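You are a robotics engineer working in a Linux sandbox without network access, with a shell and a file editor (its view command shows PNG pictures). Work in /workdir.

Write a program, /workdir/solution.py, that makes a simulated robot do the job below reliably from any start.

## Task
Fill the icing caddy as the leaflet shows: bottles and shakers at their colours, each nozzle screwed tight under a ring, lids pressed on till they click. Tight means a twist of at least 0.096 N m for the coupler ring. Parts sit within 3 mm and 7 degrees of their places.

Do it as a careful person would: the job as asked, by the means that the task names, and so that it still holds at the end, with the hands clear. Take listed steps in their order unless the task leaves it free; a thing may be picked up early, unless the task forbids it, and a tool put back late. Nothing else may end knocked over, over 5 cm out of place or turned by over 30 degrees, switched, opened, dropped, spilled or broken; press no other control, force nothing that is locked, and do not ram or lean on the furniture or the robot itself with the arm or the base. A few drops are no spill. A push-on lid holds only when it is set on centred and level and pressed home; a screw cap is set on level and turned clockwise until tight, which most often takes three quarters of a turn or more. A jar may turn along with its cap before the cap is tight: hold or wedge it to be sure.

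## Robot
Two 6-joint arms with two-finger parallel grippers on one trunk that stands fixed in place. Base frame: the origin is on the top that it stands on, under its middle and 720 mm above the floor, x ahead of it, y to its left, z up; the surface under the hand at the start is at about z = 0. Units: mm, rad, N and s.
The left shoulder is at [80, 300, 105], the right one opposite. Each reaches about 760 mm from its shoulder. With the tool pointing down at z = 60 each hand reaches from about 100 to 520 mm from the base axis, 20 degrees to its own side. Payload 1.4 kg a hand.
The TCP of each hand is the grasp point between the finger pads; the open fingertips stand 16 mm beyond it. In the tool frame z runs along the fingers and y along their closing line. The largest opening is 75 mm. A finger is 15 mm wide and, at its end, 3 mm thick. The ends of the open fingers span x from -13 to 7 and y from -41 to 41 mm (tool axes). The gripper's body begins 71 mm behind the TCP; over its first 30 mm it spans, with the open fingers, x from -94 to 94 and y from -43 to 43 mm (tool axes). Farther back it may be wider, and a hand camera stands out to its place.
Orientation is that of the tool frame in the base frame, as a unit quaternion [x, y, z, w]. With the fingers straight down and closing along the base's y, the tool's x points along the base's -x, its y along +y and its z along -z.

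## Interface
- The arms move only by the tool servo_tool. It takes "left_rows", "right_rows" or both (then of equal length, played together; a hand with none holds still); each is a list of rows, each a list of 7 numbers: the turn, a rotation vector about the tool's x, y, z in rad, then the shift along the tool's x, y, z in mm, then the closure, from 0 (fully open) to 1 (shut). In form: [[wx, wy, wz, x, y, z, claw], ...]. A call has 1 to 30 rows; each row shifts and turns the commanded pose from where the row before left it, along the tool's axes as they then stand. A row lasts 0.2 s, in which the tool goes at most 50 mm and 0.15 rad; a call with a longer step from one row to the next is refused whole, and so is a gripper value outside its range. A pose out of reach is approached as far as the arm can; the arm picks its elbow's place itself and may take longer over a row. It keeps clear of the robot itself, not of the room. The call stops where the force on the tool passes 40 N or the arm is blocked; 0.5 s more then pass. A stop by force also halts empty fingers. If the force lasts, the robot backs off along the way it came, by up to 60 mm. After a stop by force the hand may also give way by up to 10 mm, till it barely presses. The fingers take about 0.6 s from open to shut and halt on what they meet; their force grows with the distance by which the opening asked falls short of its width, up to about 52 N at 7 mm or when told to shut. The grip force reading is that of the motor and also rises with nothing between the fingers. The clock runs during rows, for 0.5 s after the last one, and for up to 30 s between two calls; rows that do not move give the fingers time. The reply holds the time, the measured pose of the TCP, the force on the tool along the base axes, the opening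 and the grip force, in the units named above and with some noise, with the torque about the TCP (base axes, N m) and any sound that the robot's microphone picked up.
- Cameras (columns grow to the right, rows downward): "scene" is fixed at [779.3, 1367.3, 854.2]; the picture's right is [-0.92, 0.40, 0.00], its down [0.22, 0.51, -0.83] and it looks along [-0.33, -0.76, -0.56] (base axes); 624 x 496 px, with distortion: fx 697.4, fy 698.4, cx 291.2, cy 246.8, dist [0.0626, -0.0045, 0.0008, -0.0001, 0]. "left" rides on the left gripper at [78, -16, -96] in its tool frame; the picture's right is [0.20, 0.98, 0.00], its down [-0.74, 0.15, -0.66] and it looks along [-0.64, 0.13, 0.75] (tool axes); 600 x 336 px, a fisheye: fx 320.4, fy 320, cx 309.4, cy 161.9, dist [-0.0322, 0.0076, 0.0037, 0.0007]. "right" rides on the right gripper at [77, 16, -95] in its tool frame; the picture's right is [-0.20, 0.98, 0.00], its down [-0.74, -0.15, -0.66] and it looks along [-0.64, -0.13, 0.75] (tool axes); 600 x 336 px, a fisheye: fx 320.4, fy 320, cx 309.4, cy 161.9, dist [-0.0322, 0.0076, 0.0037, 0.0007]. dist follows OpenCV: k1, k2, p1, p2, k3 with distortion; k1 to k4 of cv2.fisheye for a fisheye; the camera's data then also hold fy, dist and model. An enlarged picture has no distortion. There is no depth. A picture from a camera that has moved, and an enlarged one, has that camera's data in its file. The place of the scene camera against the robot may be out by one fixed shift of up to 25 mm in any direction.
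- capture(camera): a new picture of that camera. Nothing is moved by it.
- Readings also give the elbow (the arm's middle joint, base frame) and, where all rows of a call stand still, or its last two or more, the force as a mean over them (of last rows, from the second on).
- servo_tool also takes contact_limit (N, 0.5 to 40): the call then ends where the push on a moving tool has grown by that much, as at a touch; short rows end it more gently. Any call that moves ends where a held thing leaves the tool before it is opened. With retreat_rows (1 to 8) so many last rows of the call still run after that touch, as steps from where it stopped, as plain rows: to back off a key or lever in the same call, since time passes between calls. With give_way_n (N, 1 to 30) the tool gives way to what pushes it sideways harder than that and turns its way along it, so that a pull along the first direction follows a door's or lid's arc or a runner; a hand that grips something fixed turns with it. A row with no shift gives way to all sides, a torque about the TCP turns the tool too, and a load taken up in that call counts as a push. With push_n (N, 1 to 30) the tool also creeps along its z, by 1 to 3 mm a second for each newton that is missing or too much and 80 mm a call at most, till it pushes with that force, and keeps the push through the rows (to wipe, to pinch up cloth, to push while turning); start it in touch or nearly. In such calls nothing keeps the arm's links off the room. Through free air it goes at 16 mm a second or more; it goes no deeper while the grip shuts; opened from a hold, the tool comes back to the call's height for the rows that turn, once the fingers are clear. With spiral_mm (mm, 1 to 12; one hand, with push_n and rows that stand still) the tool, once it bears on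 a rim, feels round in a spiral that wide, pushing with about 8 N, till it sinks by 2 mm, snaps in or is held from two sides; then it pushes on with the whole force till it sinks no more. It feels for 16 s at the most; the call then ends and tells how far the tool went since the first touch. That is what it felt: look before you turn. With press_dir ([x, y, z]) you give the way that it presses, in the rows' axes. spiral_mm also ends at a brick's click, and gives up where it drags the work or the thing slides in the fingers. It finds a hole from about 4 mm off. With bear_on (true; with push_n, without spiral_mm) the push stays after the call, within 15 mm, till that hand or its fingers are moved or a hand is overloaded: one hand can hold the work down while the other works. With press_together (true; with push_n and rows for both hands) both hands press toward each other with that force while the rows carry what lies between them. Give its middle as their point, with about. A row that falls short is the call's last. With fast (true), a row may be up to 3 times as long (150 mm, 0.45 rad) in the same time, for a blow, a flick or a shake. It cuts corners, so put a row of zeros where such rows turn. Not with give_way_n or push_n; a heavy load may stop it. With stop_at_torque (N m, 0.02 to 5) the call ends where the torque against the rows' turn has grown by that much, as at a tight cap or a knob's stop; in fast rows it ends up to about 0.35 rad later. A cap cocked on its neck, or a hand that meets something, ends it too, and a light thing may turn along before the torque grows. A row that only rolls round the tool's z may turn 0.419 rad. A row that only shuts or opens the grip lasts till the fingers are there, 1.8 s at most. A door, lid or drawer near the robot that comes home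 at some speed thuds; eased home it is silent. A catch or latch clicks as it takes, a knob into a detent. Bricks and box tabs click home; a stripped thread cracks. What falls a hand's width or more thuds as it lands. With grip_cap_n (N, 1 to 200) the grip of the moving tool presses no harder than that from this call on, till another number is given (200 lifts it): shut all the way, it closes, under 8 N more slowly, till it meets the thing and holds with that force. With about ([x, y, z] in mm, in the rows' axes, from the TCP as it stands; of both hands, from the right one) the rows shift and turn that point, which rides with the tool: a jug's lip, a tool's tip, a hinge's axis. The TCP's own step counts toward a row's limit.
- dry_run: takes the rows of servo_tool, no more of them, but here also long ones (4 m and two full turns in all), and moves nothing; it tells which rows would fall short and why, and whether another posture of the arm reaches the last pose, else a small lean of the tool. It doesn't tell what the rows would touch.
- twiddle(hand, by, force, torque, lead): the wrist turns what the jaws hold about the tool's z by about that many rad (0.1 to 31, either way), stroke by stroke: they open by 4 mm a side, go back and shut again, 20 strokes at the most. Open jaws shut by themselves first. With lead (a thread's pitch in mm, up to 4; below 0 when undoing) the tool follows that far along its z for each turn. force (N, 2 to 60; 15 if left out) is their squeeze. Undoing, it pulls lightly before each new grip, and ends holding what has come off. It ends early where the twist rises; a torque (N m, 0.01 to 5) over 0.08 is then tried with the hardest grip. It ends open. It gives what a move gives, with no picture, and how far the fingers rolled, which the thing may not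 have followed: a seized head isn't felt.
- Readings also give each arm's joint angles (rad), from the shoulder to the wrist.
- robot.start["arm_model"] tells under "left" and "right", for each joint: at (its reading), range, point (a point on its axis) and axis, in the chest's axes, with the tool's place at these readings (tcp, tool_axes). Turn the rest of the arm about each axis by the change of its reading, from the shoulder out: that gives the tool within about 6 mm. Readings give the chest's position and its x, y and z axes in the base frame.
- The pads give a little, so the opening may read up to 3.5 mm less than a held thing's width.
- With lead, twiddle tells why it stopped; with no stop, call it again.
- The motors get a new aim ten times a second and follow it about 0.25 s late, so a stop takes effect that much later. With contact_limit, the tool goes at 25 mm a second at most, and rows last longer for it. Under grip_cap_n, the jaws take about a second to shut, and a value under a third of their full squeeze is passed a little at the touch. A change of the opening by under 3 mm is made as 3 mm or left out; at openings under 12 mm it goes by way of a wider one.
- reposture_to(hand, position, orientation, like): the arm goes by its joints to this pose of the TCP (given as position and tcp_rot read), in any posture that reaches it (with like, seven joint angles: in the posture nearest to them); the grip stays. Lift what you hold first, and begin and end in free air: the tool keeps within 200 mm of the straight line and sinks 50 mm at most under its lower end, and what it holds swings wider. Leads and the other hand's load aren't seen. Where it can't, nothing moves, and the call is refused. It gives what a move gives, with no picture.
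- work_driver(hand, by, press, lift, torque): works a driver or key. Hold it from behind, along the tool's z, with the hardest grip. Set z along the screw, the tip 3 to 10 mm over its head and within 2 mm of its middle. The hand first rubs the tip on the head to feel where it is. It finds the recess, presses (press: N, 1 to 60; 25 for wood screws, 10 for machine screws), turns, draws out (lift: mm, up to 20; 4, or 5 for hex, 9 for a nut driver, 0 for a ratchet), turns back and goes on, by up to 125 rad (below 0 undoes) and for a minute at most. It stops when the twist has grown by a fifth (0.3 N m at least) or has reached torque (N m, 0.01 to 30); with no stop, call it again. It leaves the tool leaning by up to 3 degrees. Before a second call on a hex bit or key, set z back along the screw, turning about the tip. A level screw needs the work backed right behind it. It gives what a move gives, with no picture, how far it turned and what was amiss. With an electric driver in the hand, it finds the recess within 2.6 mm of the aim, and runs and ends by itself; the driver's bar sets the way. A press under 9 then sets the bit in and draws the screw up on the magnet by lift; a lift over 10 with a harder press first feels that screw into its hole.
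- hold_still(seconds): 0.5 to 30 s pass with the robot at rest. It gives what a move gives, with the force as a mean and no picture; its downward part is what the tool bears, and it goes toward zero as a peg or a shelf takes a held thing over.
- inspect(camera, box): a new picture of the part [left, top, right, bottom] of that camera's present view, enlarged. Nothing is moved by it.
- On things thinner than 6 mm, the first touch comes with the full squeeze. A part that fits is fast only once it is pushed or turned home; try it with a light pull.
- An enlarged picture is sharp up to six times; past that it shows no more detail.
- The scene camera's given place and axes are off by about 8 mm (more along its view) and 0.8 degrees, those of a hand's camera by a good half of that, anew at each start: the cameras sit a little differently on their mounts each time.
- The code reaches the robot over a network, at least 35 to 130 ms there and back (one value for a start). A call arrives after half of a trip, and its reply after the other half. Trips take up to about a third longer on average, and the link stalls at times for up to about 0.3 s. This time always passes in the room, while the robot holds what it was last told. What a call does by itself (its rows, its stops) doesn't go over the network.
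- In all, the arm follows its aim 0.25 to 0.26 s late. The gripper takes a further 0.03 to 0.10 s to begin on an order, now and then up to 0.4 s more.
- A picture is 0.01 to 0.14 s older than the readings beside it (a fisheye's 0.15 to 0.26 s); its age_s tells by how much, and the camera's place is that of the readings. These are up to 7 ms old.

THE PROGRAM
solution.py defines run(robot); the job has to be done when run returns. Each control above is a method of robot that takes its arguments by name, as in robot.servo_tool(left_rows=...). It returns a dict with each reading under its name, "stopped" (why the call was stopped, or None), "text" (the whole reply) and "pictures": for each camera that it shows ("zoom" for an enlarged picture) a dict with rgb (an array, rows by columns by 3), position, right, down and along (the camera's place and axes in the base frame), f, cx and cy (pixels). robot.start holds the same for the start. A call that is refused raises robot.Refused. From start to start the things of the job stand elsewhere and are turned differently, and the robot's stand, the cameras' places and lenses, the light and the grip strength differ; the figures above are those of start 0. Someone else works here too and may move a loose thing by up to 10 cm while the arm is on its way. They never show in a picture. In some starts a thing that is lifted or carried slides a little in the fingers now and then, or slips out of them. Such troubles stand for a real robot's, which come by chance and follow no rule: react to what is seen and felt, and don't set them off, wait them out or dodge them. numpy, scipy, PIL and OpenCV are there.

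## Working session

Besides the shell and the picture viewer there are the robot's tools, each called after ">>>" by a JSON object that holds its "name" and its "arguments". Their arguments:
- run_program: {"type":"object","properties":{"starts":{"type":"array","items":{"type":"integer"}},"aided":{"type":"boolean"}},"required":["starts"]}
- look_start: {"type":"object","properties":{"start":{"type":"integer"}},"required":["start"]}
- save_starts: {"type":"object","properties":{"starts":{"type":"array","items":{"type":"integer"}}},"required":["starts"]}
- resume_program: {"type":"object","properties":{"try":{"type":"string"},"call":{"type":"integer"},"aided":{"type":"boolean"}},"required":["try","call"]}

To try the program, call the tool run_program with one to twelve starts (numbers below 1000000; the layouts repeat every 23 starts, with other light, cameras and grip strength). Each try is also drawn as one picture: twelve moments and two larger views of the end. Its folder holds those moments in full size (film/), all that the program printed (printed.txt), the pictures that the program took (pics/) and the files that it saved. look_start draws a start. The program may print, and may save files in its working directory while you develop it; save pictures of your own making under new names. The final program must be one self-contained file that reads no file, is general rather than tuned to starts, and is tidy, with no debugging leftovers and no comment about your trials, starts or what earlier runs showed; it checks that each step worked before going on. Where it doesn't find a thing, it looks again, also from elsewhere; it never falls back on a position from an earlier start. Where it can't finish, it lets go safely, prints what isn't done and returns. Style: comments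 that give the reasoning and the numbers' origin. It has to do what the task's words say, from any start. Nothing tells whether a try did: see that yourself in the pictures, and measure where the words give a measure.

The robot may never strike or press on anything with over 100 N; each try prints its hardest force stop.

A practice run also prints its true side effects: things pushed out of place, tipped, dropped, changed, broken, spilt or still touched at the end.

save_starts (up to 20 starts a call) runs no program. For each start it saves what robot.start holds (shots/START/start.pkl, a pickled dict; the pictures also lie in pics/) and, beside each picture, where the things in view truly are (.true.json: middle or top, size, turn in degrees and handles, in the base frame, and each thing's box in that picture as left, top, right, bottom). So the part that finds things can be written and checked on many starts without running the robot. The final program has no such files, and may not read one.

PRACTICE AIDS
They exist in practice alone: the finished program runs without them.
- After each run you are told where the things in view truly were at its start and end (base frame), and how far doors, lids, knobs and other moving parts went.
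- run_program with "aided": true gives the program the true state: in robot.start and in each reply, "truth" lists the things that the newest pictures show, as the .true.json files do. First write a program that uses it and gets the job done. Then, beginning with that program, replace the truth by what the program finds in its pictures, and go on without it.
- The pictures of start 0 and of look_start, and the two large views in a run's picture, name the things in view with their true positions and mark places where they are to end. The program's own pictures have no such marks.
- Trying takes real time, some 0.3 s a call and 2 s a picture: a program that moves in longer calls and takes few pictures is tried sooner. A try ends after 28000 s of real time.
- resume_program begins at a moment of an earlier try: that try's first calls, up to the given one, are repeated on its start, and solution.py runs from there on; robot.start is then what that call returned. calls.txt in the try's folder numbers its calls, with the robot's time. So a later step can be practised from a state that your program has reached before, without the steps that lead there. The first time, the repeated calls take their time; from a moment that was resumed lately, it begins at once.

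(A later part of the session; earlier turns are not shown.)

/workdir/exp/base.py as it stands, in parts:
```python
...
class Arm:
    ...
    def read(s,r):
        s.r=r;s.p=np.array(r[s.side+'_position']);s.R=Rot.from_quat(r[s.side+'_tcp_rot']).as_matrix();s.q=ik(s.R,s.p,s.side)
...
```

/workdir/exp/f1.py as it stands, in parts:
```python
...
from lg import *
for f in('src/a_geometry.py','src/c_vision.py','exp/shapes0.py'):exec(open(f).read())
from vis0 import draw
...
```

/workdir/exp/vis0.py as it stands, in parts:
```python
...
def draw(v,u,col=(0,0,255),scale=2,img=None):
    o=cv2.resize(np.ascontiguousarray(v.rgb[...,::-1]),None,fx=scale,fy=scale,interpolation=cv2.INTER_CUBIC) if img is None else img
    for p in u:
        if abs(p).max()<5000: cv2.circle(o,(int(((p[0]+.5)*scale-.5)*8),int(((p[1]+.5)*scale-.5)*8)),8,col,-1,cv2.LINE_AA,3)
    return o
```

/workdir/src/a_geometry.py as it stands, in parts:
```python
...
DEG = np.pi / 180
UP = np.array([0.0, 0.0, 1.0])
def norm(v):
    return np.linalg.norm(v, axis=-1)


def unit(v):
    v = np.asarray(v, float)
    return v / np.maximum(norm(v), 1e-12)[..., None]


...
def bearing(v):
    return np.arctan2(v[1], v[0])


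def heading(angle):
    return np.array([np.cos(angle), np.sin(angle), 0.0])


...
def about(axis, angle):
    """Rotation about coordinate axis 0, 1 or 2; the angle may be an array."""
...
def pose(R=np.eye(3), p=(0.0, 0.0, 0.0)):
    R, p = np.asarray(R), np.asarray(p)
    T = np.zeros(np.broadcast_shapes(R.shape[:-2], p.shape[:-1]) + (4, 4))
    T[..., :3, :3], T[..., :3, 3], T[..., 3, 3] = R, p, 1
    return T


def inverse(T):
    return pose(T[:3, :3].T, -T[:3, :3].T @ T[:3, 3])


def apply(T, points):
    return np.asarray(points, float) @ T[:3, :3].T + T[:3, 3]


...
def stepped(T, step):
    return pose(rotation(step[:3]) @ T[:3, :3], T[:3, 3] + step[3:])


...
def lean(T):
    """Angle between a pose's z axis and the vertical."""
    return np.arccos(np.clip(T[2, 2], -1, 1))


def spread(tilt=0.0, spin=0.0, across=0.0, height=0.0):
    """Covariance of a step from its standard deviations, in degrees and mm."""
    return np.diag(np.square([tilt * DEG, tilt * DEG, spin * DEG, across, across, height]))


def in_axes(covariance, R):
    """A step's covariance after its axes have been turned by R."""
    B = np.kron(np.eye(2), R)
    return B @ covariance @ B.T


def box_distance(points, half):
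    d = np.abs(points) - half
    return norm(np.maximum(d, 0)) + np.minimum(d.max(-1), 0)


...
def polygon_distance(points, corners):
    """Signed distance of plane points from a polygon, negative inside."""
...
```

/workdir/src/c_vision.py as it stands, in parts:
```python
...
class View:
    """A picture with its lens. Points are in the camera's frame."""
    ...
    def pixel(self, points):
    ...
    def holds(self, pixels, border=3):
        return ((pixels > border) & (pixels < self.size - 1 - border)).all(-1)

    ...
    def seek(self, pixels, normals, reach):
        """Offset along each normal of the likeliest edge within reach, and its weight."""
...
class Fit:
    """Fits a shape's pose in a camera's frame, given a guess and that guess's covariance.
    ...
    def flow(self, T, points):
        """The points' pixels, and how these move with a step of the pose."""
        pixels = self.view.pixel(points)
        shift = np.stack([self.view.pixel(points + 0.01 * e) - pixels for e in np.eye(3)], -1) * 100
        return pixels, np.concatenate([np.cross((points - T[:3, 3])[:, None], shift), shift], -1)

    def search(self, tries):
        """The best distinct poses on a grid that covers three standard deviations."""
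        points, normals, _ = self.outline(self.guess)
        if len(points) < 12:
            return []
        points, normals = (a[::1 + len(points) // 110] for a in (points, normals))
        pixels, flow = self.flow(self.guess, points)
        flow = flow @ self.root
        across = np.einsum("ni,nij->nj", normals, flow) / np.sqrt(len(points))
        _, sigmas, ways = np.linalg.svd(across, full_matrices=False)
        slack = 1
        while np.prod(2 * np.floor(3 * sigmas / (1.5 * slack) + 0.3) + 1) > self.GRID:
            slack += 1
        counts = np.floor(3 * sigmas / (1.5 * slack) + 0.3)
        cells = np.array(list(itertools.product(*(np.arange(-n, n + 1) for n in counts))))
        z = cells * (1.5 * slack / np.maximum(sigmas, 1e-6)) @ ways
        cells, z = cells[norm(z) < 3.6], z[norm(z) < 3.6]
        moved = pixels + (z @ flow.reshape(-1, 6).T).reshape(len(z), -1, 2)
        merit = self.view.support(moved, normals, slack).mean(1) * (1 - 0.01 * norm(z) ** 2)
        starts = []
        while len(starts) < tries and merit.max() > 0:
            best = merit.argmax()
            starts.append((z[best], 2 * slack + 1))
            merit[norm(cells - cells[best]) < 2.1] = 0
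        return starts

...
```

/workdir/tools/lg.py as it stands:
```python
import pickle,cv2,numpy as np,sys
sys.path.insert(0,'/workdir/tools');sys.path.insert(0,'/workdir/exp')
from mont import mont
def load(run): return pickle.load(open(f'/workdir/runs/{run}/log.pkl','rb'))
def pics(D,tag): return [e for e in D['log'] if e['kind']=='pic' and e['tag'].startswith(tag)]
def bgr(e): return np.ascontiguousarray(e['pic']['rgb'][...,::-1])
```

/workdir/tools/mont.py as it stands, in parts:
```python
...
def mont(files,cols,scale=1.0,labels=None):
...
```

View /workdir/start0/pics/000_scene.png

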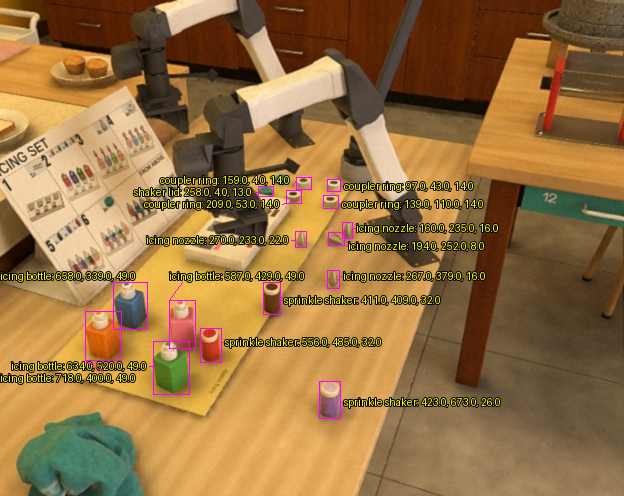

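```bash
cd /workdir; cat exp/e2.py; cat tools/mont.py; grep -n "def draw" -A14 exp/vis0.py; ls shots/0 shots/0/pics; cat shots/0/pics/000_scene.true.json | head -50; python3 -c "
import sys;sys.path.insert(0,'tools')
from lg import *
for r in ('008_start3','008_start2'):
    D=load(r);print([(i,e['tag'],e['box']) for i,e in enumerate(pics(D,''))])
"
```

```text
def run(robot):
    sc=robot.start['pictures']['scene'];T=robot.start['truth']
    side='right' if sc['position'][1]<-500 else 'left'
    a=Arm(robot,side); b=basep(side)
    a.send([(a.cR,a.cp)]*2,'still')
    def hp(P):
        from_=a.pic('full');d=np.array(P)-from_['position'];x=np.array([d@from_['right'],d@from_['down'],d@from_['along']]);r=np.hypot(*x[:2]);t=np.arctan2(r,x[2])
        return x[:2]/r*t*320+[309.4,161.9],np.linalg.norm(d)
    # up and in
    R,p=fk(a.q+[0,-.2,.1,-.1,0,0],side);a.goto(R,p,'up')
    done={}
    for t in T:
        key=(t['name'],t['tilt']>45);P=np.array(t['centre']);r=np.hypot(*(P-b)[:2])
        if done.get(key,0)>=1 or r<190 or (r>470 and t['tilt']<45 and side=='right') or r>600 or (side=='right' and P[1]>-100): continue
        done[key]=1;az=np.arctan2(*(P-b)[1::-1])
        for tilts,d in((np.arange(0,1,.1),45),(np.arange(.55,1,.1),55)):
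            for tilt in tilts:
                R=tool(az,tilt,0);p=P-R@np.array([-12,0,d+t['size'][2]/2])
                if ok(ik(R,p,side)) and (p+R@[78,0,-96])[2]>(110 if r>450 else 65): break
            else: continue
            hi=p.copy();hi[2]=max(p[2],135)
            if ok(ik(R,hi,side)):a.goto(R,hi,'hi')
            a.goto(R,p,'lo');u,dist=hp(P);w=(max(t['size'])*.6+16)*320/dist
            a.pic('obj '+t['name']+str(t['tilt']),[max(0,u[0]-w),max(0,u[1]-w),u[0]+w,min(336,u[1]+w)])
            if ok(ik(R,hi,side)):a.goto(R,hi,'hi')
    # gripper against the scene camera
    for k,(yv,c) in enumerate(((0,0),(1,0),(0,1))):
        p=b+np.array([300,-40 if side=='left' else -100,50.]);v=(p-sc['position']);v/=np.linalg.norm(v)
        best=None
        for ang in np.arange(0,6.28,.1):
            for sg in(1,-1):
                n=np.cross(v,[0,0,1]);n/=np.linalg.norm(n);m=np.cross(v,n);z=np.cos(ang)*n+np.sin(ang)*m
                R=np.c_[np.cross(sg*v,z),sg*v,z] if yv==0 else np.c_[sg*v,np.cross(z,sg*v),z]
                if ok(ik(R,p,side),.1) and z[2]<-.5 and (p+R@[78,0,-96])[2]>110 and(best is None or z[2]<best[2,2]):best=R
        if best is None: print('none',k);continue
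        a.claw=c;a.goto(best,p,'g',still=2);zoom(a,p+best@[-15,0,-85],72,'grip%d'%k)
    for c in (1,.75,.5,.25,0):
        a.grip(c,1);a.pic('finger%g'%c,[130,60,500,336])
    a.claw=0;R=tool(-.4 if side=='left' else -.6);p=b+Rz(-.4 if side=='left' else -.6)@[290,0,25];a.goto(R,p,'home')
    for t in T[:16]:
        if t['name'] in('coupler ring','shaker lid','icing bottle'):zoom(a,t['centre'],52,'sc '+t['name'])
    save(robot)
import sys,cv2,numpy as np
def mont(files,cols,scale=1.0,labels=None):
    ims=[cv2.imread(f) if isinstance(f,str) else f for f in files]
    h=max(i.shape[0] for i in ims); w=max(i.shape[1] for i in ims)
    out=[]
    for k,i in enumerate(ims):
        o=np.zeros((h,w,3),np.uint8); o[:i.shape[0],:i.shape[1]]=i
        o=cv2.resize(o,None,fx=scale,fy=scale,interpolation=cv2.INTER_CUBIC if scale>1 else cv2.INTER_AREA)
        lab=labels[k] if labels else (files[k][-28:] if isinstance(files[k],str) else str(k))
        cv2.putText(o,lab,(4,14),0,0.45,(0,0,0),3);cv2.putText(o,lab,(4,14),0,0.45,(255,255,255),1)
        out.append(o)
    while len(out)%cols: out.append(np.zeros_like(out[0]))
    return np.vstack([np.hstack(out[i:i+cols]) for i in range(0,len(out),cols)])
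if __name__=='__main__':
    cv2.imwrite(sys.argv[1],mont(sys.argv[4:],int(sys.argv[2]),float(sys.argv[3])))
61:def draw(v,u,col=(0,0,255),scale=2,img=None):
62-    o=cv2.resize(np.ascontiguousarray(v.rgb[...,::-1]),None,fx=scale,fy=scale,interpolation=cv2.INTER_CUBIC) if img is None else img
63-    for p in u:
64-        if abs(p).max()<5000: cv2.circle(o,(int(((p[0]+.5)*scale-.5)*8),int(((p[1]+.5)*scale-.5)*8)),8,col,-1,cv2.LINE_AA,3)
65-    return o
shots/0:
pics
start.pkl

shots/0/pics:
000_left.json
000_left.png
000_left.true.json
000_right.json
000_right.png
000_right.true.json
000_scene.json
000_scene.png
000_scene.true.json
{"time_s": 0.0, "things": [{"name": "sprinkle shaker", "centre": [423.0, 673.0, 26.0], "size": [32.0, 32.0, 52.0], "yaw": 99.0, "tilt": 0, "foot_top_z": [0.0, 52.0], "box": [319, 381, 340, 418]}, {"name": "icing bottle", "centre": [587.0, 429.0, 49.0], "size": [40.0, 40.0, 86.0], "yaw": -18.0, "tilt": 0, "foot_top_z": [6.0, 92.0], "box": [169, 300, 195, 348]}, {"name": "icing nozzle", "centre": [267.0, 379.0, 16.0], "size": [24.0, 22.0, 32.0], "yaw": 74.0, "tilt": 0, "foot_top_z": [0.0, 32.0], "box": [327, 270, 339, 288]}, {"name": "icing bottle", "centre": [658.0, 339.0, 49.0], "size": [40.0, 40.0, 86.0], "yaw": -135.0, "tilt": 0, "foot_top_z": [6.0, 92.0], "box": [113, 282, 147, 329]}, {"name": "icing nozzle", "centre": [160.0, 235.0, 16.0], "size": [24.0, 22.0, 32.0], "yaw": 90.0, "tilt": 0, "foot_top_z": [0.0, 32.0], "box": [342, 222, 352, 238]}, {"name": "icing bottle", "centre": [634.0, 520.0, 49.0], "size": [40.0, 40.0, 86.0], "yaw": 33.0, "tilt": 0, "foot_top_z": [6.0, 92.0], "box": [153, 341, 189, 394]}, {"name": "icing nozzle", "centre": [270.0, 233.0, 22.0], "size": [24.0, 22.0, 32.0], "yaw": 160.0, "tilt": 0, "foot_top_z": [6.0, 38.0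], "box": [295, 231, 306, 247]}, {"name": "icing bottle", "centre": [718.0, 400.0, 49.0], "size": [40.0, 40.0, 86.0], "yaw": -135.0, "tilt": 0, "foot_top_z": [6.0, 92.0], "box": [85, 311, 121, 360]}, {"name": "icing nozzle", "centre": [194.0, 252.0, 8.0], "size": [24.0, 22.0, 32.0], "yaw": -135.0, "tilt": 105, "foot_top_z": [-12.0, 27.0], "box": [328, 232, 344, 245]}, {"name": "sprinkle shaker", "centre": [556.0, 485.0, 32.0], "size": [32.0, 32.0, 52.0], "yaw": 55.0, "tilt": 0, "foot_top_z": [6.0, 58.0], "box": [200, 328, 221, 362]}, {"name": "sprinkle shaker", "centre": [411.0, 409.0, 32.0], "size": [32.0, 32.0, 52.0], "yaw": -151.0, "tilt": 0, "foot_top_z": [6.0, 58.0], "box": [263, 282, 280, 314]}, {"name": "coupler ring", "centre": [209.0, 53.0, 14.0], "size": [34.0, 34.0, 15.0], "yaw": -135.0, "tilt": 0, "foot_top_z": [6.0, 21.0], "box": [286, 190, 301, 203]}, {"name": "coupler ring", "centre": [159.0, 4.0, 14.0], "size": [34.0, 34.0, 15.0], "yaw": -135.0, "tilt": 0, "foot_top_z": [6.0, 21.0], "box": [296, 177, 311, 189]}, {"name": "coupler ring", "centre": [139.0, 110.0, 14.0], "size": [34.0, 34.0, 15.0], "yaw": 178.0, "tilt": 0, "foot_top_z": [6.0, 21.0], "box": [323, 195, 338, 208]}, {"name": "coupler ring", "centre": [97.0, 43.0, 14.0], "size": [34.0, 34.0, 15.0], "yaw": -42.0, "tilt": 0, "foot_top_z": [6.0, 21.0], "box": [327, 179, 340, 191]}, {"name": "shaker lid", "centre": [258.0, 4.0, 13.0], "size": [34.0, 34.0, 13.0], "yaw": -135.0, "tilt": 0, "foot_top_z": [6.0, 19.0], "box": [258, 186, 273, 196]}]}[(0, 'full', None), (1, 'obj icing bottle0', [np.float64(207.05990533939098), 0, np.float64(415.4605551640052), np.float64(189.7629450450802)]), (2, 'full', None), (3, 'obj icing bottle0', [np.float64(207.69951315866177), 0, np.float64(410.4161719728499), np.float64(183.9023288738017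)]), (4, 'full', None), (5, 'obj icing nozzle0', [np.float64(241.27205548876276), np.float64(36.90762929373233), np.float64(364.47786774575087), np.float64(160.11344155072044)]), (6, 'full', None), (7, 'obj icing nozzle0', [np.float64(245.23391725807403), np.float64(30.62726861804235), np.float64(360.90503141119734), np.float64(146.29838277116562)]), (8, 'full', None), (9, 'obj sprinkle shaker0', [np.float64(227.60136839268188), np.float64(8.366915466389756), np.float64(384.25618201443086), np.float64(165.02172908813878)]), (10, 'full', None), (11, 'obj sprinkle shaker0', [np.float64(229.66960829373255), np.float64(13.17836111727651), np.float64(380.755961142928), np.float64(164.26471396647196)]), (12, 'full', None), (13, 'obj sprinkle shaker90', [np.float64(225.53510393008946), np.float64(11.36963486022097), np.float64(381.6276850261594), np.float64(167.46221595629086)]), (14, 'full', None), (15, 'obj sprinkle shaker90', [np.float64(234.79938567323728), np.float64(5.345823329856742), np.float64(383.8086123986698), np.float64(154.35505005528933)]), (16, 'full', None), (17, 'obj coupler ring0', [np.float64(244.21646073283387), np.float64(41.9017184591321), np.float64(373.6568018758775), np.float64(171.3420596021757)]), (18, 'full', None), (19, 'obj coupler ring0', [np.float64(243.8170513704323), np.float64(37.87281780853724), np.float64(368.13296756024204), np.float64(162.18873399834698)]), (20, 'full', None), (21, 'obj shaker lid0', [np.float64(247.96217347180675), np.float64(47.12421933044047), np.float64(379.9220617729486), np.float64(179.0841076315823)]), (22, 'full', None), (23, 'obj shaker lid0', [np.float64(249.08473678715254), np.float64(36.384182710565916), np.float64(373.8521288570933), np.float64(161.15157478050668)]), (24, 'grip0', [np.float64(212.52732036201485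), np.float64(134.5180938130327), np.float64(356.52732036201485), np.float64(249.71809381303268)]), (25, 'grip1', [np.float64(218.60180190557617), np.float64(134.3829219876678), np.float64(362.60180190557617), np.float64(249.5829219876678)]), (26, 'grip2', [np.float64(212.52732036201485), np.float64(134.5180938130327), np.float64(356.52732036201485), np.float64(249.71809381303268)]), (27, 'finger1', [130, 60, 500, 336]), (28, 'finger0.75', [130, 60, 500, 336]), (29, 'finger0.5', [130, 60, 500, 336]), (30, 'finger0.25', [130, 60, 500, 336]), (31, 'finger0', [130, 60, 500, 336]), (32, 'sc icing bottle', [np.float64(177.62666176041017), np.float64(275.7457949079175), np.float64(281.6266617604102), np.float64(358.94579490791756)]), (33, 'sc icing bottle', [np.float64(132.3288480841096), np.float64(267.4396332060811), np.float64(236.3288480841096), np.float64(350.63963320608116)]), (34, 'sc icing bottle', [np.float64(134.19115567348115), np.float64(288.65772090107833), np.float64(238.19115567348115), np.float64(371.8577209010784)]), (35, 'sc icing bottle', [np.float64(111.01898717030008), np.float64(304.7149090420536), np.float64(215.01898717030008), np.float64(387.91490904205364)]), (36, 'sc coupler ring', [np.float64(262.05214045762386), np.float64(165.34514951177167), np.float64(366.05214045762386), np.float64(248.54514951177165)]), (37, 'sc coupler ring', [np.float64(266.92762344333033), np.float64(150.3958476413756), np.float64(370.92762344333033), np.float64(233.5958476413756)]), (38, 'sc coupler ring', [np.float64(307.59375964533086), np.float64(196.71606911886974), np.float64(411.59375964533086), np.float64(279.91606911886976)]), (39, 'sc coupler ring', [np.float64(293.6773009270512), np.float64(157.77036902631127), np.float64(397.6773009270512), np.float64(240.97036902631126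)]), (40, 'sc shaker lid', [np.float64(240.10713598411417), np.float64(159.25763956539987), np.float64(344.10713598411417), np.float64(242.45763956539986)])]
[(0, 'full', None), (1, 'obj icing bottle0', [np.float64(198.64582369928831), 0, np.float64(413.92760124299224), np.float64(187.26970784300957)]), (2, 'full', None), (3, 'obj icing bottle0', [np.float64(210.44748866661038), 0, np.float64(408.14031983011046), np.float64(168.68283527306232)]), (4, 'full', None), (5, 'obj icing nozzle0', [np.float64(256.7695558140712), np.float64(30.533716220343557), np.float64(376.46841781971597), np.float64(150.2325782259883)]), (6, 'full', None), (7, 'obj icing nozzle0', [np.float64(258.92127603762646), np.float64(29.989207714383305), np.float64(374.27182191020205), np.float64(145.33975358695892)]), (8, 'full', None), (9, 'obj icing nozzle105', [np.float64(256.28227111667655), np.float64(33.14085326567156), np.float64(377.84103124034885), np.float64(154.6996133893439)]), (10, 'full', None), (11, 'obj icing nozzle105', [np.float64(256.50124418002144), np.float64(28.590851563697797), np.float64(372.37148567157976), np.float64(144.46109305525607)]), (12, 'full', None), (13, 'obj coupler ring0', [np.float64(252.17618705902063), np.float64(41.82018902691907), np.float64(385.7414782357604), np.float64(175.38548020365886)]), (14, 'full', None), (15, 'obj coupler ring0', [np.float64(253.0900370027383), np.float64(24.324559640160288), np.float64(377.64090245224156), np.float64(148.87542508966357)]), (16, 'full', None), (17, 'obj shaker lid0', [np.float64(252.0581673283329), np.float64(45.92310286037517), np.float64(386.0008162394328), np.float64(179.8657517714751)]), (18, 'grip0', [np.float64(280.0348159991277), np.float64(92.98456346838353), np.float64(424.0348159991277), np.float64(208.18456346838352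)]), (19, 'grip1', [np.float64(277.3800704751301), np.float64(95.2377280093742), np.float64(421.3800704751301), np.float64(210.43772800937418)]), (20, 'grip2', [np.float64(280.0348159991277), np.float64(92.98456346838353), np.float64(424.0348159991277), np.float64(208.18456346838352)]), (21, 'finger1', [130, 60, 500, 336]), (22, 'finger0.75', [130, 60, 500, 336]), (23, 'finger0.5', [130, 60, 500, 336]), (24, 'finger0.25', [130, 60, 500, 336]), (25, 'finger0', [130, 60, 500, 336]), (26, 'sc icing bottle', [np.float64(203.11254810079066), np.float64(157.26069699825683), np.float64(307.11254810079066), np.float64(240.46069699825682)]), (27, 'sc icing bottle', [np.float64(234.02592634343347), np.float64(138.04165492083737), np.float64(338.02592634343347), np.float64(221.24165492083736)]), (28, 'sc icing bottle', [np.float64(178.5486693819638), np.float64(142.24357080359547), np.float64(282.5486693819638), np.float64(225.44357080359546)]), (29, 'sc icing bottle', [np.float64(193.99694822959768), np.float64(125.97658892241247), np.float64(297.9969482295977), np.float64(209.17658892241246)]), (30, 'sc coupler ring', [np.float64(382.65582289226364), np.float64(297.1185418195987), np.float64(486.65582289226364), np.float64(380.31854181959875)]), (31, 'sc coupler ring', [np.float64(415.2865595510402), np.float64(318.0703215771914), np.float64(519.2865595510402), np.float64(401.27032157719145)]), (32, 'sc coupler ring', [np.float64(346.57732149061945), np.float64(324.03464235586125), np.float64(450.57732149061945), np.float64(407.2346423558613)]), (33, 'sc coupler ring', [np.float64(282.4073124755939), np.float64(350.2949577359607), np.float64(386.4073124755939), np.float64(433.4949577359607)]), (34, 'sc shaker lid', [np.float64(405.8543060795902), np.float64(278.8320778909861), np.float64(509.8543060795902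), np.float64(362.03207789098616)])]
```

```bash
cd /workdir; python3 -c "
import sys;sys.path.insert(0,'tools')
from lg import *
D=load('008_start3');E=pics(D,'obj')
cv2.imwrite('v/a.png',mont([bgr(e) for e in E],4,.62))
"
```

```text
(no output)
```

View /workdir/v/a.png

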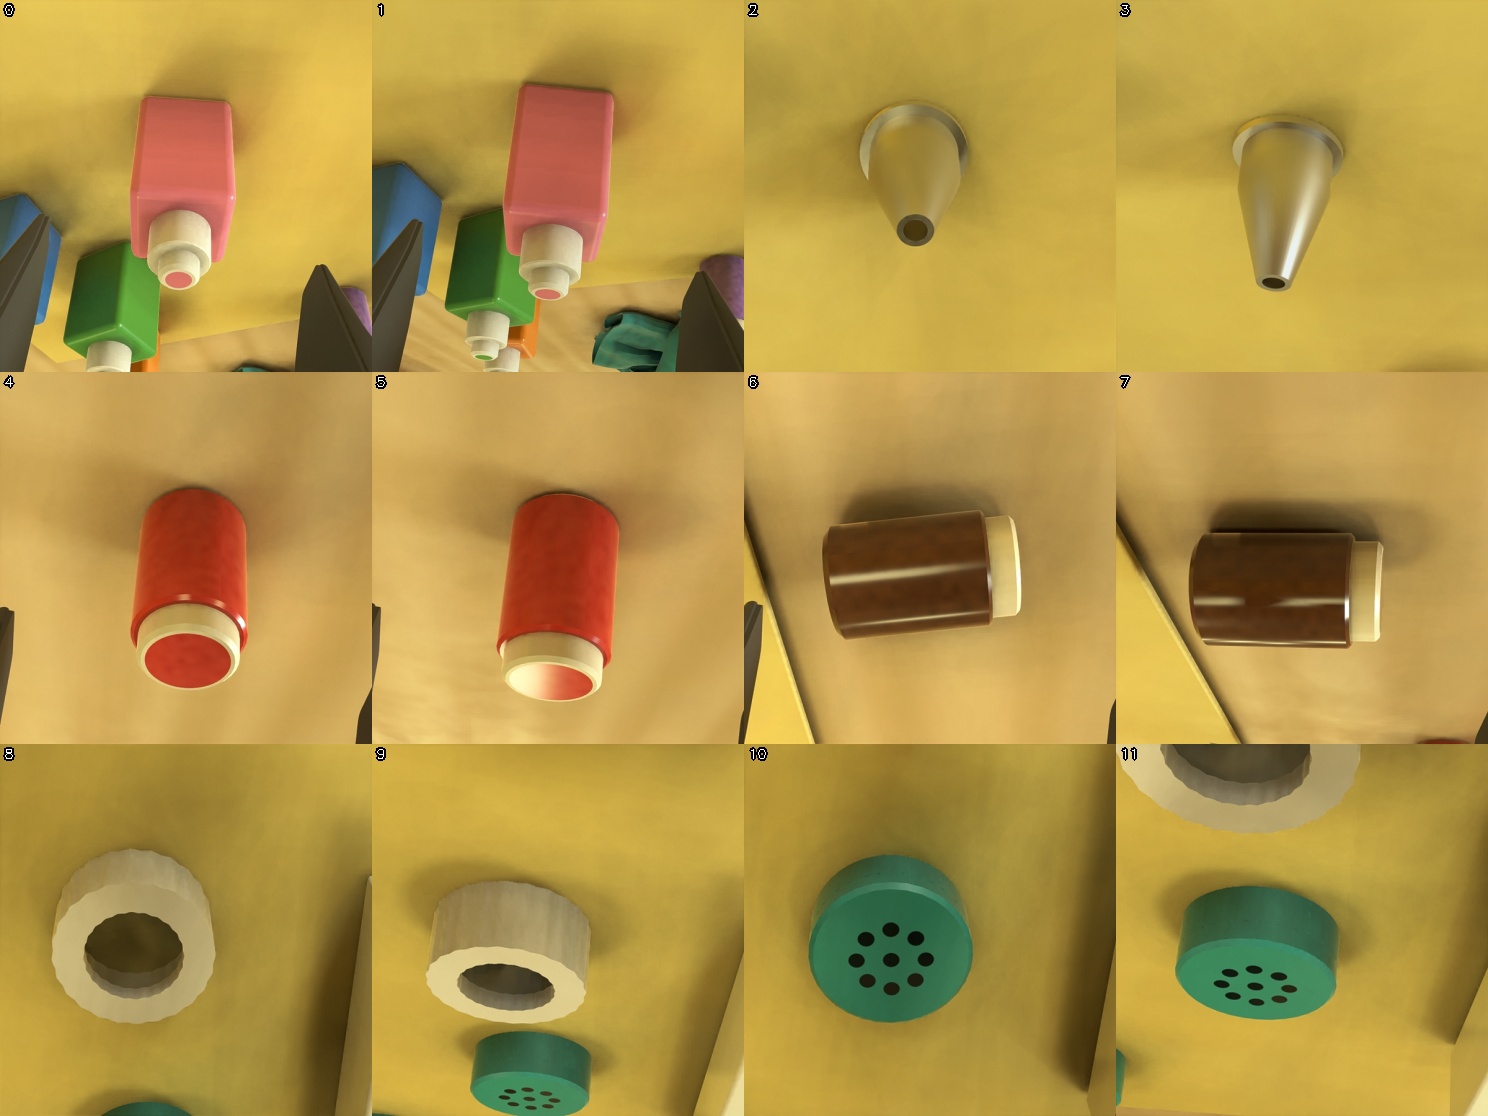

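```bash
cd /workdir; python3 -c "
import sys;sys.path.insert(0,'tools')
from lg import *
D=load('008_start3');E=pics(D,'obj');D2=load('008_start2');E2=pics(D2,'obj')
def crop(e,x,y,w): return cv2.resize(bgr(e)[y:y+w,x:x+w],(480,480),interpolation=cv2.INTER_CUBIC)
cv2.imwrite('v/a.png',mont([crop(E[1],170,300,220),crop(E[3],110,170,320),crop(E[6],400,160,260)]+[crop(e,110,110,400) for e in E2[3:6]],3,1))
"
```

```text
(no output)
```

View /workdir/v/a.png

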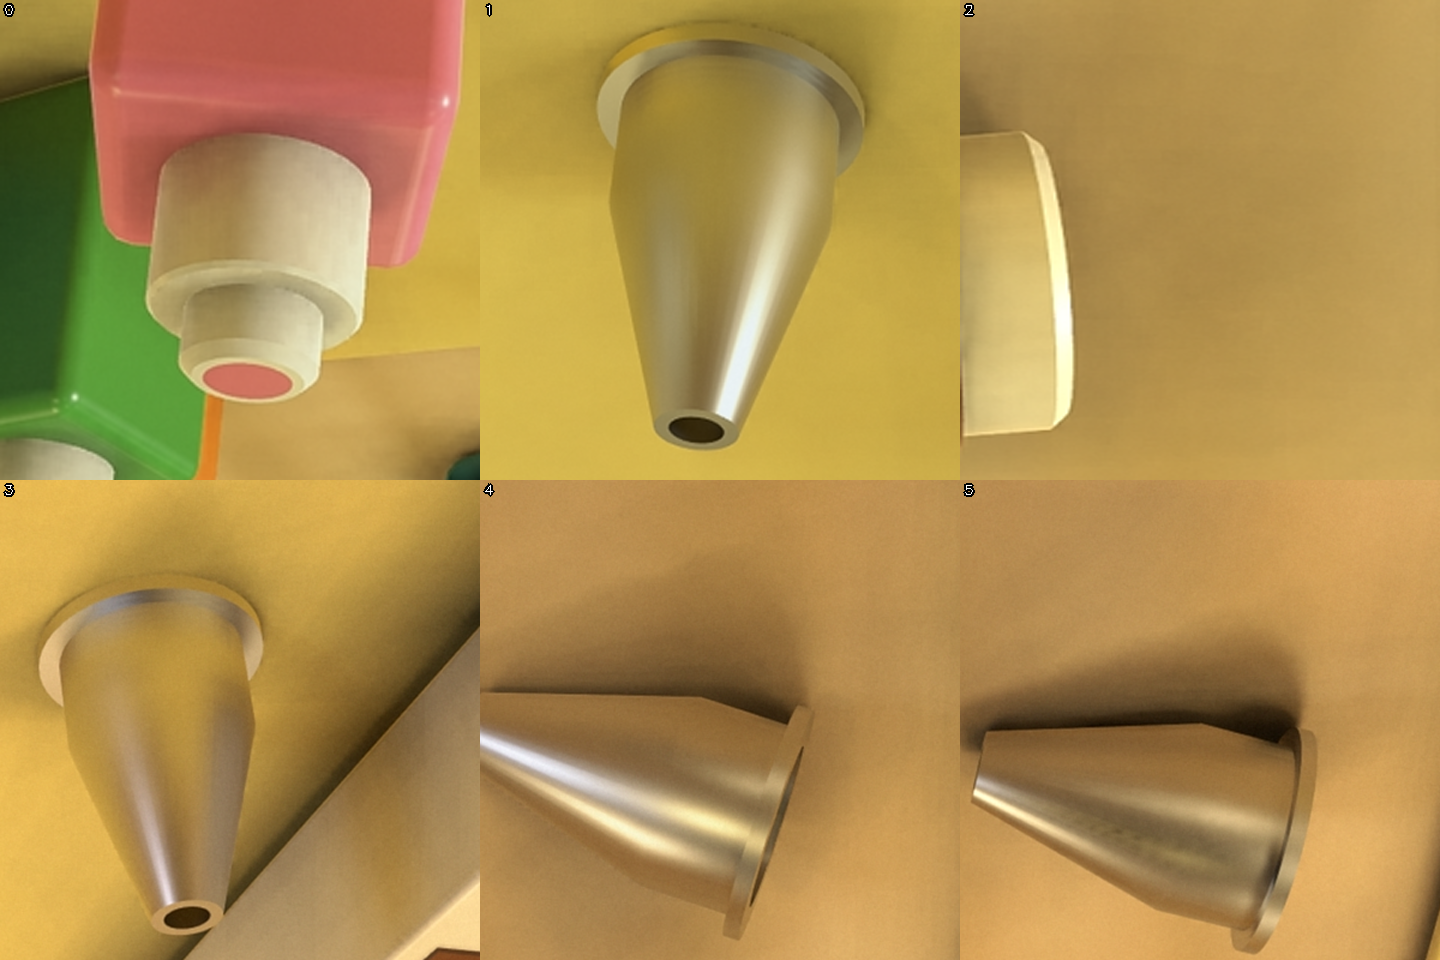

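```bash
cd /workdir
cat > src/b_shapes.py <<'E'
# ---------------------------------------------------------------------------------------------
# Shapes. Each has its foot at the origin and gives its signed distance, and its outline as seen
# from an eye (points with tangents).
# ---------------------------------------------------------------------------------------------
def line(a, b, pitch=2.0):
    a, b = np.asarray(a, float), np.asarray(b, float)
    count = max(1, round(norm(b - a) / pitch))
    along = (np.arange(count)[:, None] + 0.5) / count
    return a + along * (b - a), np.tile(unit(b - a), (count, 1))


def circle(radius, centre, count):
    a = np.arange(count) * 2 * np.pi / count
    out = np.c_[np.cos(a), np.sin(a), 0 * a]
    return centre + radius * out, np.cross(UP, out)


def joined(edges):
    return tuple(np.concatenate(part) for part in zip(*edges))


class Solid:
    def outline(self, eye):
        """The edges that the body does not hide itself."""
        points, tangents = self.edges(eye)
        sight = points[:, None] + unit(eye - points)[:, None] * np.geomspace(1, 60, 14)[:, None]
        free = self.distance(sight).min(1) > -0.25
        return points[free], tangents[free]


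class Turned(Solid):
    """A body of revolution. The profile (r, z) runs outward along the foot, up, and inward.

    Rims show where they stand against the background; those named as creases show all round,
    and so do the painted marks (circles as radius and centre).
    """

    CELL = 0.2  # mm between the entries of the distance table

    def __init__(self, profile, creases=(), marks=()):
        self.profile = profile = np.array(profile, float)
        self.radius, self.height = profile.max(0)
        sides = unit(np.roll(profile, -1, 0) - profile)
        normals = sides[:, ::-1] * [1, -1]
        self.walls = [(a, b, n) for a, b, n in zip(profile, profile[1:], normals)
                      if n[0] > 0.3 and norm(b - a) > 3]
        rims = []
        for i, (r, z) in enumerate(profile):
            if r > 0:
                points, tangents = circle(r, UP * z, int(16 + 2 * r))
                out = np.cross(tangents, UP)
                faces = np.stack([out * n[0] + UP * n[1] for n in (normals[i - 1], normals[i])], 1)
                rims.append((points, tangents, faces, np.full(len(points), i in creases)))
        for r, centre in marks:
            points, tangents = circle(r, np.array(centre), int(4 + 3 * r))
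            rims.append((points, tangents, np.tile(UP, (len(points), 2, 1)),
                         np.ones(len(points), bool)))
        self.rims = joined(rims)
        r, z = np.meshgrid(np.arange(0, self.radius + 4, self.CELL),
                           np.arange(-4, self.height + 4, self.CELL), indexing="ij")
        across_axis = np.where(profile * [1, 0] + [0, 1] == 0, -20, profile)
        self.table = polygon_distance(np.stack([r, z], -1), across_axis)

    def distance(self, points):
        at = np.stack([np.hypot(points[..., 0], points[..., 1]), points[..., 2] + 4], -1) / self.CELL
        cell = np.clip(np.round(at), 0, np.array(self.table.shape) - 1).astype(int)
        beyond = np.maximum(norm(at - cell) - 1, 0) * self.CELL
        return self.table[cell[..., 0], cell[..., 1]] + beyond

    def edges(self, eye):
        points, tangents, faces, crease = self.rims
        facing = np.einsum("nki,ni->nk", faces, eye - points) > 0
        shows = (facing[:, 0] != facing[:, 1]) | (crease & facing[:, 0])
        edges = [(points[shows], tangents[shows])]
        for a, b, n in self.walls:  # a cone's two lines that the sight grazes
            cosine = (a[0] - n[1] / n[0] * (eye[2] - a[1])) / max(np.hypot(*eye[:2]), 1e-6)
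            for side in (-1, 1) if abs(cosine) < 1 else ():
                out = heading(bearing(eye) + side * np.arccos(cosine))
                edges.append(line(out * a[0] + UP * a[1], out * b[0] + UP * b[1]))
        return joined(edges)


class Bottle(Solid):
    """A square body with rounded edges under a turned neck."""

    def __init__(self, width, shoulder, rounding, neck):
        self.neck, self.rounding, self.middle = neck, rounding, UP * shoulder / 2
        self.core = np.array([width, width, shoulder]) / 2 - rounding
        self.radius, self.height = norm(self.core[:2]) + rounding, neck.height

    def distance(self, points):
        return np.minimum(box_distance(points - self.middle, self.core) - self.rounding,
                          self.neck.distance(points))

    def edges(self, eye):
        edges = [self.neck.edges(eye)]
        for axis, *signs in itertools.product(range(3), (-1, 1), (-1, 1)):
            way, quadrant = np.eye(3)[axis], np.insert(signs, axis, 0)
            middle = self.middle + quadrant * self.core
            out = unit(np.cross(way, eye - middle))
            out *= np.sign(out @ quadrant)
            if (out * quadrant).min() >= 0:  # the sight grazes this rounded edge
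                middle = middle + self.rounding * out
                edges.append(line(middle - way * self.core, middle + way * self.core, 3))
        return joined(edges)
E
cat > exp/g1.py <<'E'
import sys;sys.path.insert(0,'tools')
from lg import *
for f in('src/a_geometry.py','src/b_shapes.py','src/c_vision.py'):exec(open(f).read())
from vis0 import draw
np.set_printoptions(precision=2,suppress=True,linewidth=200)
def nozzle(p): 
    rf,hf,rc,hc,rt,rh=p;return Turned([(0,0),(rf,0),(rf,hf),(rc,hf),(rc,hc),(rt,32),(0,32)],(1,2,5),[(rh,(0,0,32))])
def ring(p):
    ro,ri,t=p;return Turned([(13.5,0),(ro,0),(ro,15),(ri,15),(ri,15-t),(13.5,15-t)],(1,2,3))
def shaker(p):
    r,c,hb,c2,rn,c3,rd=p;return Turned([(0,0),(r-c,0),(r,c),(r,hb-c2),(r-c2,hb),(rn,hb),(rn,52-c3),(rn-c3,52),(0,52)],(5,),[(rd,(0,0,52))])
def lid(p):
    r,c,rh,rr=p;return Turned([(0,0),(r,0),(r,13-c),(r-c,13),(0,13)],(1,),[(rh,(0,0,13))]+[(rh,heading(k*np.pi/4)*rr+UP*13) for k in range(8)])
def bottle(p):
    w,hb,ro,rn,hn,rs,c,rd=p;return Bottle(w,hb,ro,Turned([(0,hb),(rn,hb),(rn,hn),(rs,hn),(rs,86-c),(rs-c,86),(0,86)],(1,),[(rd,(0,0,86))]))
K={'icing nozzle':(nozzle,[11.5,1.5,9.3,10,3.4,2.1],[.3,1,1,2,1,1]),'coupler ring':(ring,[16.6,9.9,4],[.2,1,2]),'sprinkle shaker':(shaker,[16,1,44,1,14,1,12],[.02,1,2,1,1,1,1]),'shaker lid':(lid,[17,1,1.6,7],[.02,1,1,1]),'icing bottle':(bottle,[40,64,3,12.5,78,8,1.5,5],[.02,2,2,1,2,1,1,1])}
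def truepose(t):
    R=about(2,t['yaw']*DEG);return pose(R,np.array(t['centre'])-UP*t['size'][2]/2)
def data(name):
    G=[]
    for run in('008_start3','008_start2'):
        D=load(run)
        for e in pics(D,'obj '+name):
            v=View(e['pic']);ts=[t for t in D['start']['truth'] if t['name']==name and e['tag']=='obj '+name+str(t['tilt'])]
            t=min(ts,key=lambda t:norm(v.pixel(apply(inverse(v.given),t['centre']))-300)+1e4*(apply(inverse(v.given),t['centre'])[2]<0))
            G.append(dict(v=v,v2=View(e['pic'],.4),t=t))
    return G
if __name__=='__main__':
  ims=[]
  for name in K:
    if len(sys.argv)>1 and sys.argv[1] not in name: continue
    mk,p0,sg=K[name];p0=np.array(p0,float);p=p0.copy();G=data(name);S=mk(p)
    for g in G:
        t=g['t'];C=inverse(g['v'].given)
        c=[truepose(t)] if t['tilt']<45 else [pose(R,t['centre']-R[:,2]*t['size'][2]/2) for R in about(2,np.arange(18)*np.pi/9)@about(1,t['tilt']*DEG)]
        cov=in_axes(spread(3 if t['tilt']<45 else 6,8,6,4),C[:3,:3])
        f=max((Fit(g['v2'],S,C@T,cov) for T in c),key=lambda f:f.merit);g['T']=f.pose;g['T0']=f.pose
    for outer in range(8):
        S=mk(p);A=np.diag(1/np.square(sg));b=A@(p0-p);sc=[]
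        Sp=[mk(p+.02*e) for e in np.eye(len(p))]
        for g in G:
            v=g['v'];f=Fit(v,S,g['T'],spread(1,1,.5,1)*(1 if outer<3 else .2),tries=1);T=g['T']=f.pose;sc.append(f.score)
            eye=inverse(T)[:3,3];P,Tn=S.outline(eye);Pc=apply(T,P);u,fl=f.flow(T,Pc);way=unit(v.pixel(Pc+.05*Tn@T[:3,:3].T)-u);n=way[:,::-1]*[-1,1]
            off,sure=v.seek(u,n,7 if outer<3 else 3);J=np.einsum('ni,nij->nj',n,fl);Js=[]
            for S2 in Sp:
                Q,Tq=S2.edges(eye);k=(norm(P[:,None]-Q)+3*(1-abs(Tn@Tq.T))).argmin(1);d=Q[k]-P;d-=Tn*(d*Tn).sum(1)[:,None];d[norm(d)>.05]=0
                Js.append(((d@T[:3,:3].T)*J[:,3:]).sum(1)*50)
            J=np.c_[J,np.array(Js).T];wt=sure/(1+(off/(3 if outer<3 else 1))**2)*v.holds(u);H=J.T@(J*wt[:,None]);r=J.T@(wt*off)
            H[:6,:6]+=np.diag([100]*3+[.01]*3);Hi=np.linalg.inv(H[:6,:6]);g['Hi'],g['B'],g['r']=Hi,H[:6,6:],r[:6]
            if f.score>.25:A+=H[6:,6:]-H[6:,:6]@Hi@H[:6,6:];b+=r[6:]-H[6:,:6]@Hi@r[:6]
        dv=np.linalg.solve(A,b);p=p+dv
        for g in G:g['T']=stepped(g['T'],g['Hi']@(g['r']-g['B']@dv))
    print(name,p,np.sqrt(np.diag(np.linalg.inv(A))),np.array(sc))
    for g in G:
        W=g['v'].given@g['T'];print('   ',apply(W,UP*S.height/2)-g['t']['centre'],round(lean(W)/DEG,1),g['t']['tilt'])
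        ims.append(draw(g['v'],g['v'].pixel(apply(g['T'],mk(p).outline(inverse(g['T'])[:3,3])[0])),(255,0,255),scale=1)[90:520,90:520])
  cv2.imwrite('v/a.png',mont(ims,6,.62))
E
time python3 exp/g1.py
```

```text
icing nozzle [11.76  1.6   9.66 10.89  3.58  2.28] [0.03 0.03 0.03 0.11 0.02 0.02] [0.8  0.74 0.74 0.72 0.35 0.43]
    [ 0.88 -3.71 -4.06] 2.7 0
    [ 7.27 -3.86  0.97] 2.7 0
    [-7.41 -0.14  8.11] 1.8 0
    [-7.52 -0.17  6.74] 2.5 0
    [-7.93 -6.46 -2.93] 98.2 105
    [-6.93 -7.32  3.32] 103.6 105
coupler ring [17.07 10.44  4.04] [0.04 0.03 0.03] [0.61 0.63 0.58 0.6 ]
    [ -5.71 -11.02  -7.15] 3.5 0
    [ -3.08 -13.49   0.69] 2.7 0
    [-7.48  1.42  7.45] 1.4 0
    [-5.8  -1.57  5.84] 2.3 0
sprinkle shaker [15.98  1.18 43.8   1.19 13.95  2.34 11.57] [0.02 0.14 0.03 0.15 0.03 0.07 0.04] [0.78 0.77 0.75 0.72]
    [ 4.88  6.36 -1.66] 2.0 0
    [8.42 7.95 2.39] 2.2 0
    [ 3.31 -0.5  -5.21] 92.2 90
    [10.01  1.82  0.67] 92.3 90
shaker lid [16.99  1.39  1.65  7.11] [0.02 0.07 0.01 0.02] [0.88 0.87 0.8 ]
    [-3.82 -8.7  -3.22] 3.5 0
    [ -2.88 -10.74   2.73] 2.8 0
    [-7.71  3.16  8.9 ] 1.9 0
icing bottle [39.99 61.94  3.81 12.27 77.47  7.86  1.55  4.95] [0.02 0.09 0.24 0.04 0.08 0.05 0.1  0.04] [0.85 0.78 0.78 0.76]
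    [ 7.39  0.9  -1.62] 2.3 0
    [6.46 1.29 1.13] 1.4 0
    [-4.95 -3.26  5.19] 0.3 0
    [-3.22 -3.28  3.86] 0.6 0
real	0m19.369s
user	0m16.871s
sys	0m1.183s
```

View /workdir/v/a.png

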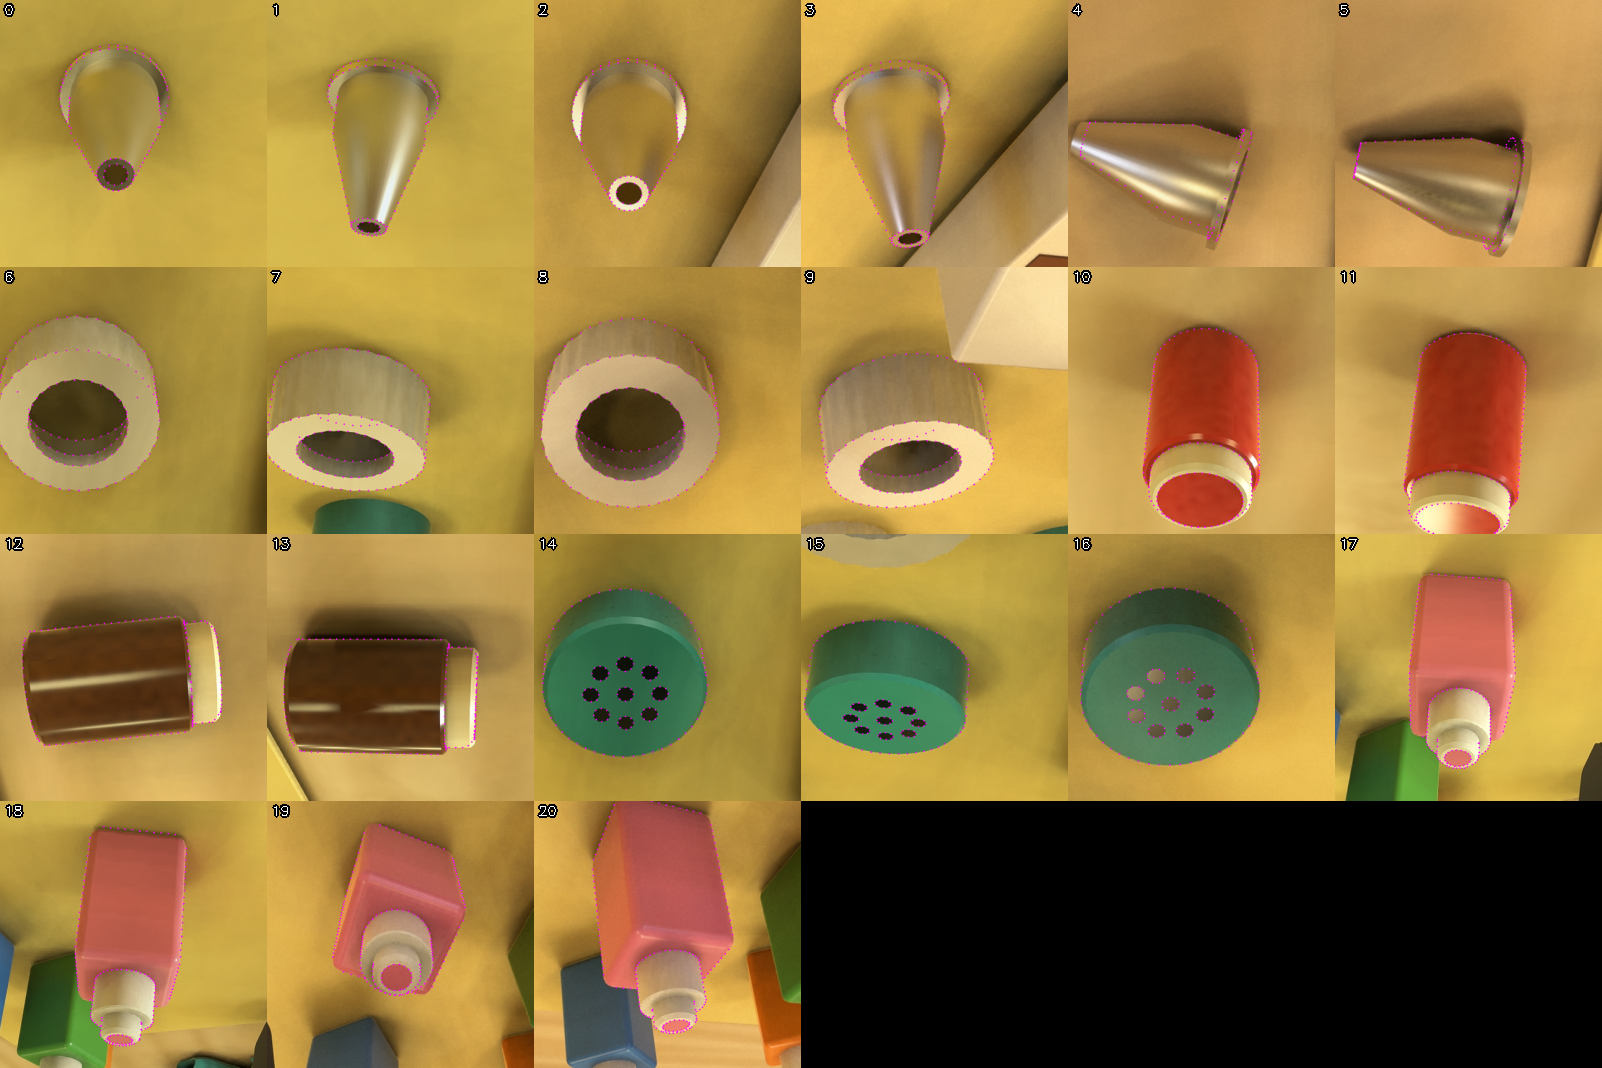

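```bash
cd /workdir; python3 - <<'E'
s=open('src/b_shapes.py').read()
s=s.replace("""        sight = points[:, None] + unit(eye - points)[:, None] * np.geomspace(1, 60, 14)[:, None]
""","""        way = np.geomspace(1, self.height + self.radius, 20)[:, None]
        sight = points[:, None] + unit(eye - points)[:, None] * way
""")
open('src/b_shapes.py','w').write(s)
s=open('exp/g1.py').read()
s=s.replace("[11.5,1.5,9.3,10,3.4,2.1]","[11.3,1.5,9.2,10,3.4,2.1]").replace("g['T']=f.pose;g['T0']=f.pose","print(f.score);g['T']=max((Fit(g['v'],S,f.pose,spread(3,3,2,2)*k,tries=8) for k in(1,.3)),key=lambda f:f.merit).pose").replace("mont(ims,6,.62)","mont(ims,3,1)").replace("[90:520,90:520]","[90:520,40:520]")
open('exp/g1.py','w').write(s)
E
python3 exp/g1.py nozzle
```

```text
0.7258261553173551
0.5671443568059563
0.7003764659018348
0.46738485923367934
0.4878836176296964
0.521933722554243
icing nozzle [11.3   1.62  9.29 10.88  3.4   2.16] [0.04 0.03 0.03 0.12 0.02 0.03] [0.78 0.58 0.75 0.37 0.37 0.54]
    [-2.71 -4.35  2.23] 3.3 0
    [ 1.2  -4.58  4.44] 5.5 0
    [-8.66  3.18 14.36] 3.0 0
    [-2.41 -8.18  1.19] 2.8 0
    [15.45 11.2   1.72] 100.4 105
    [-6.58  1.02  8.24] 103.7 105
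```

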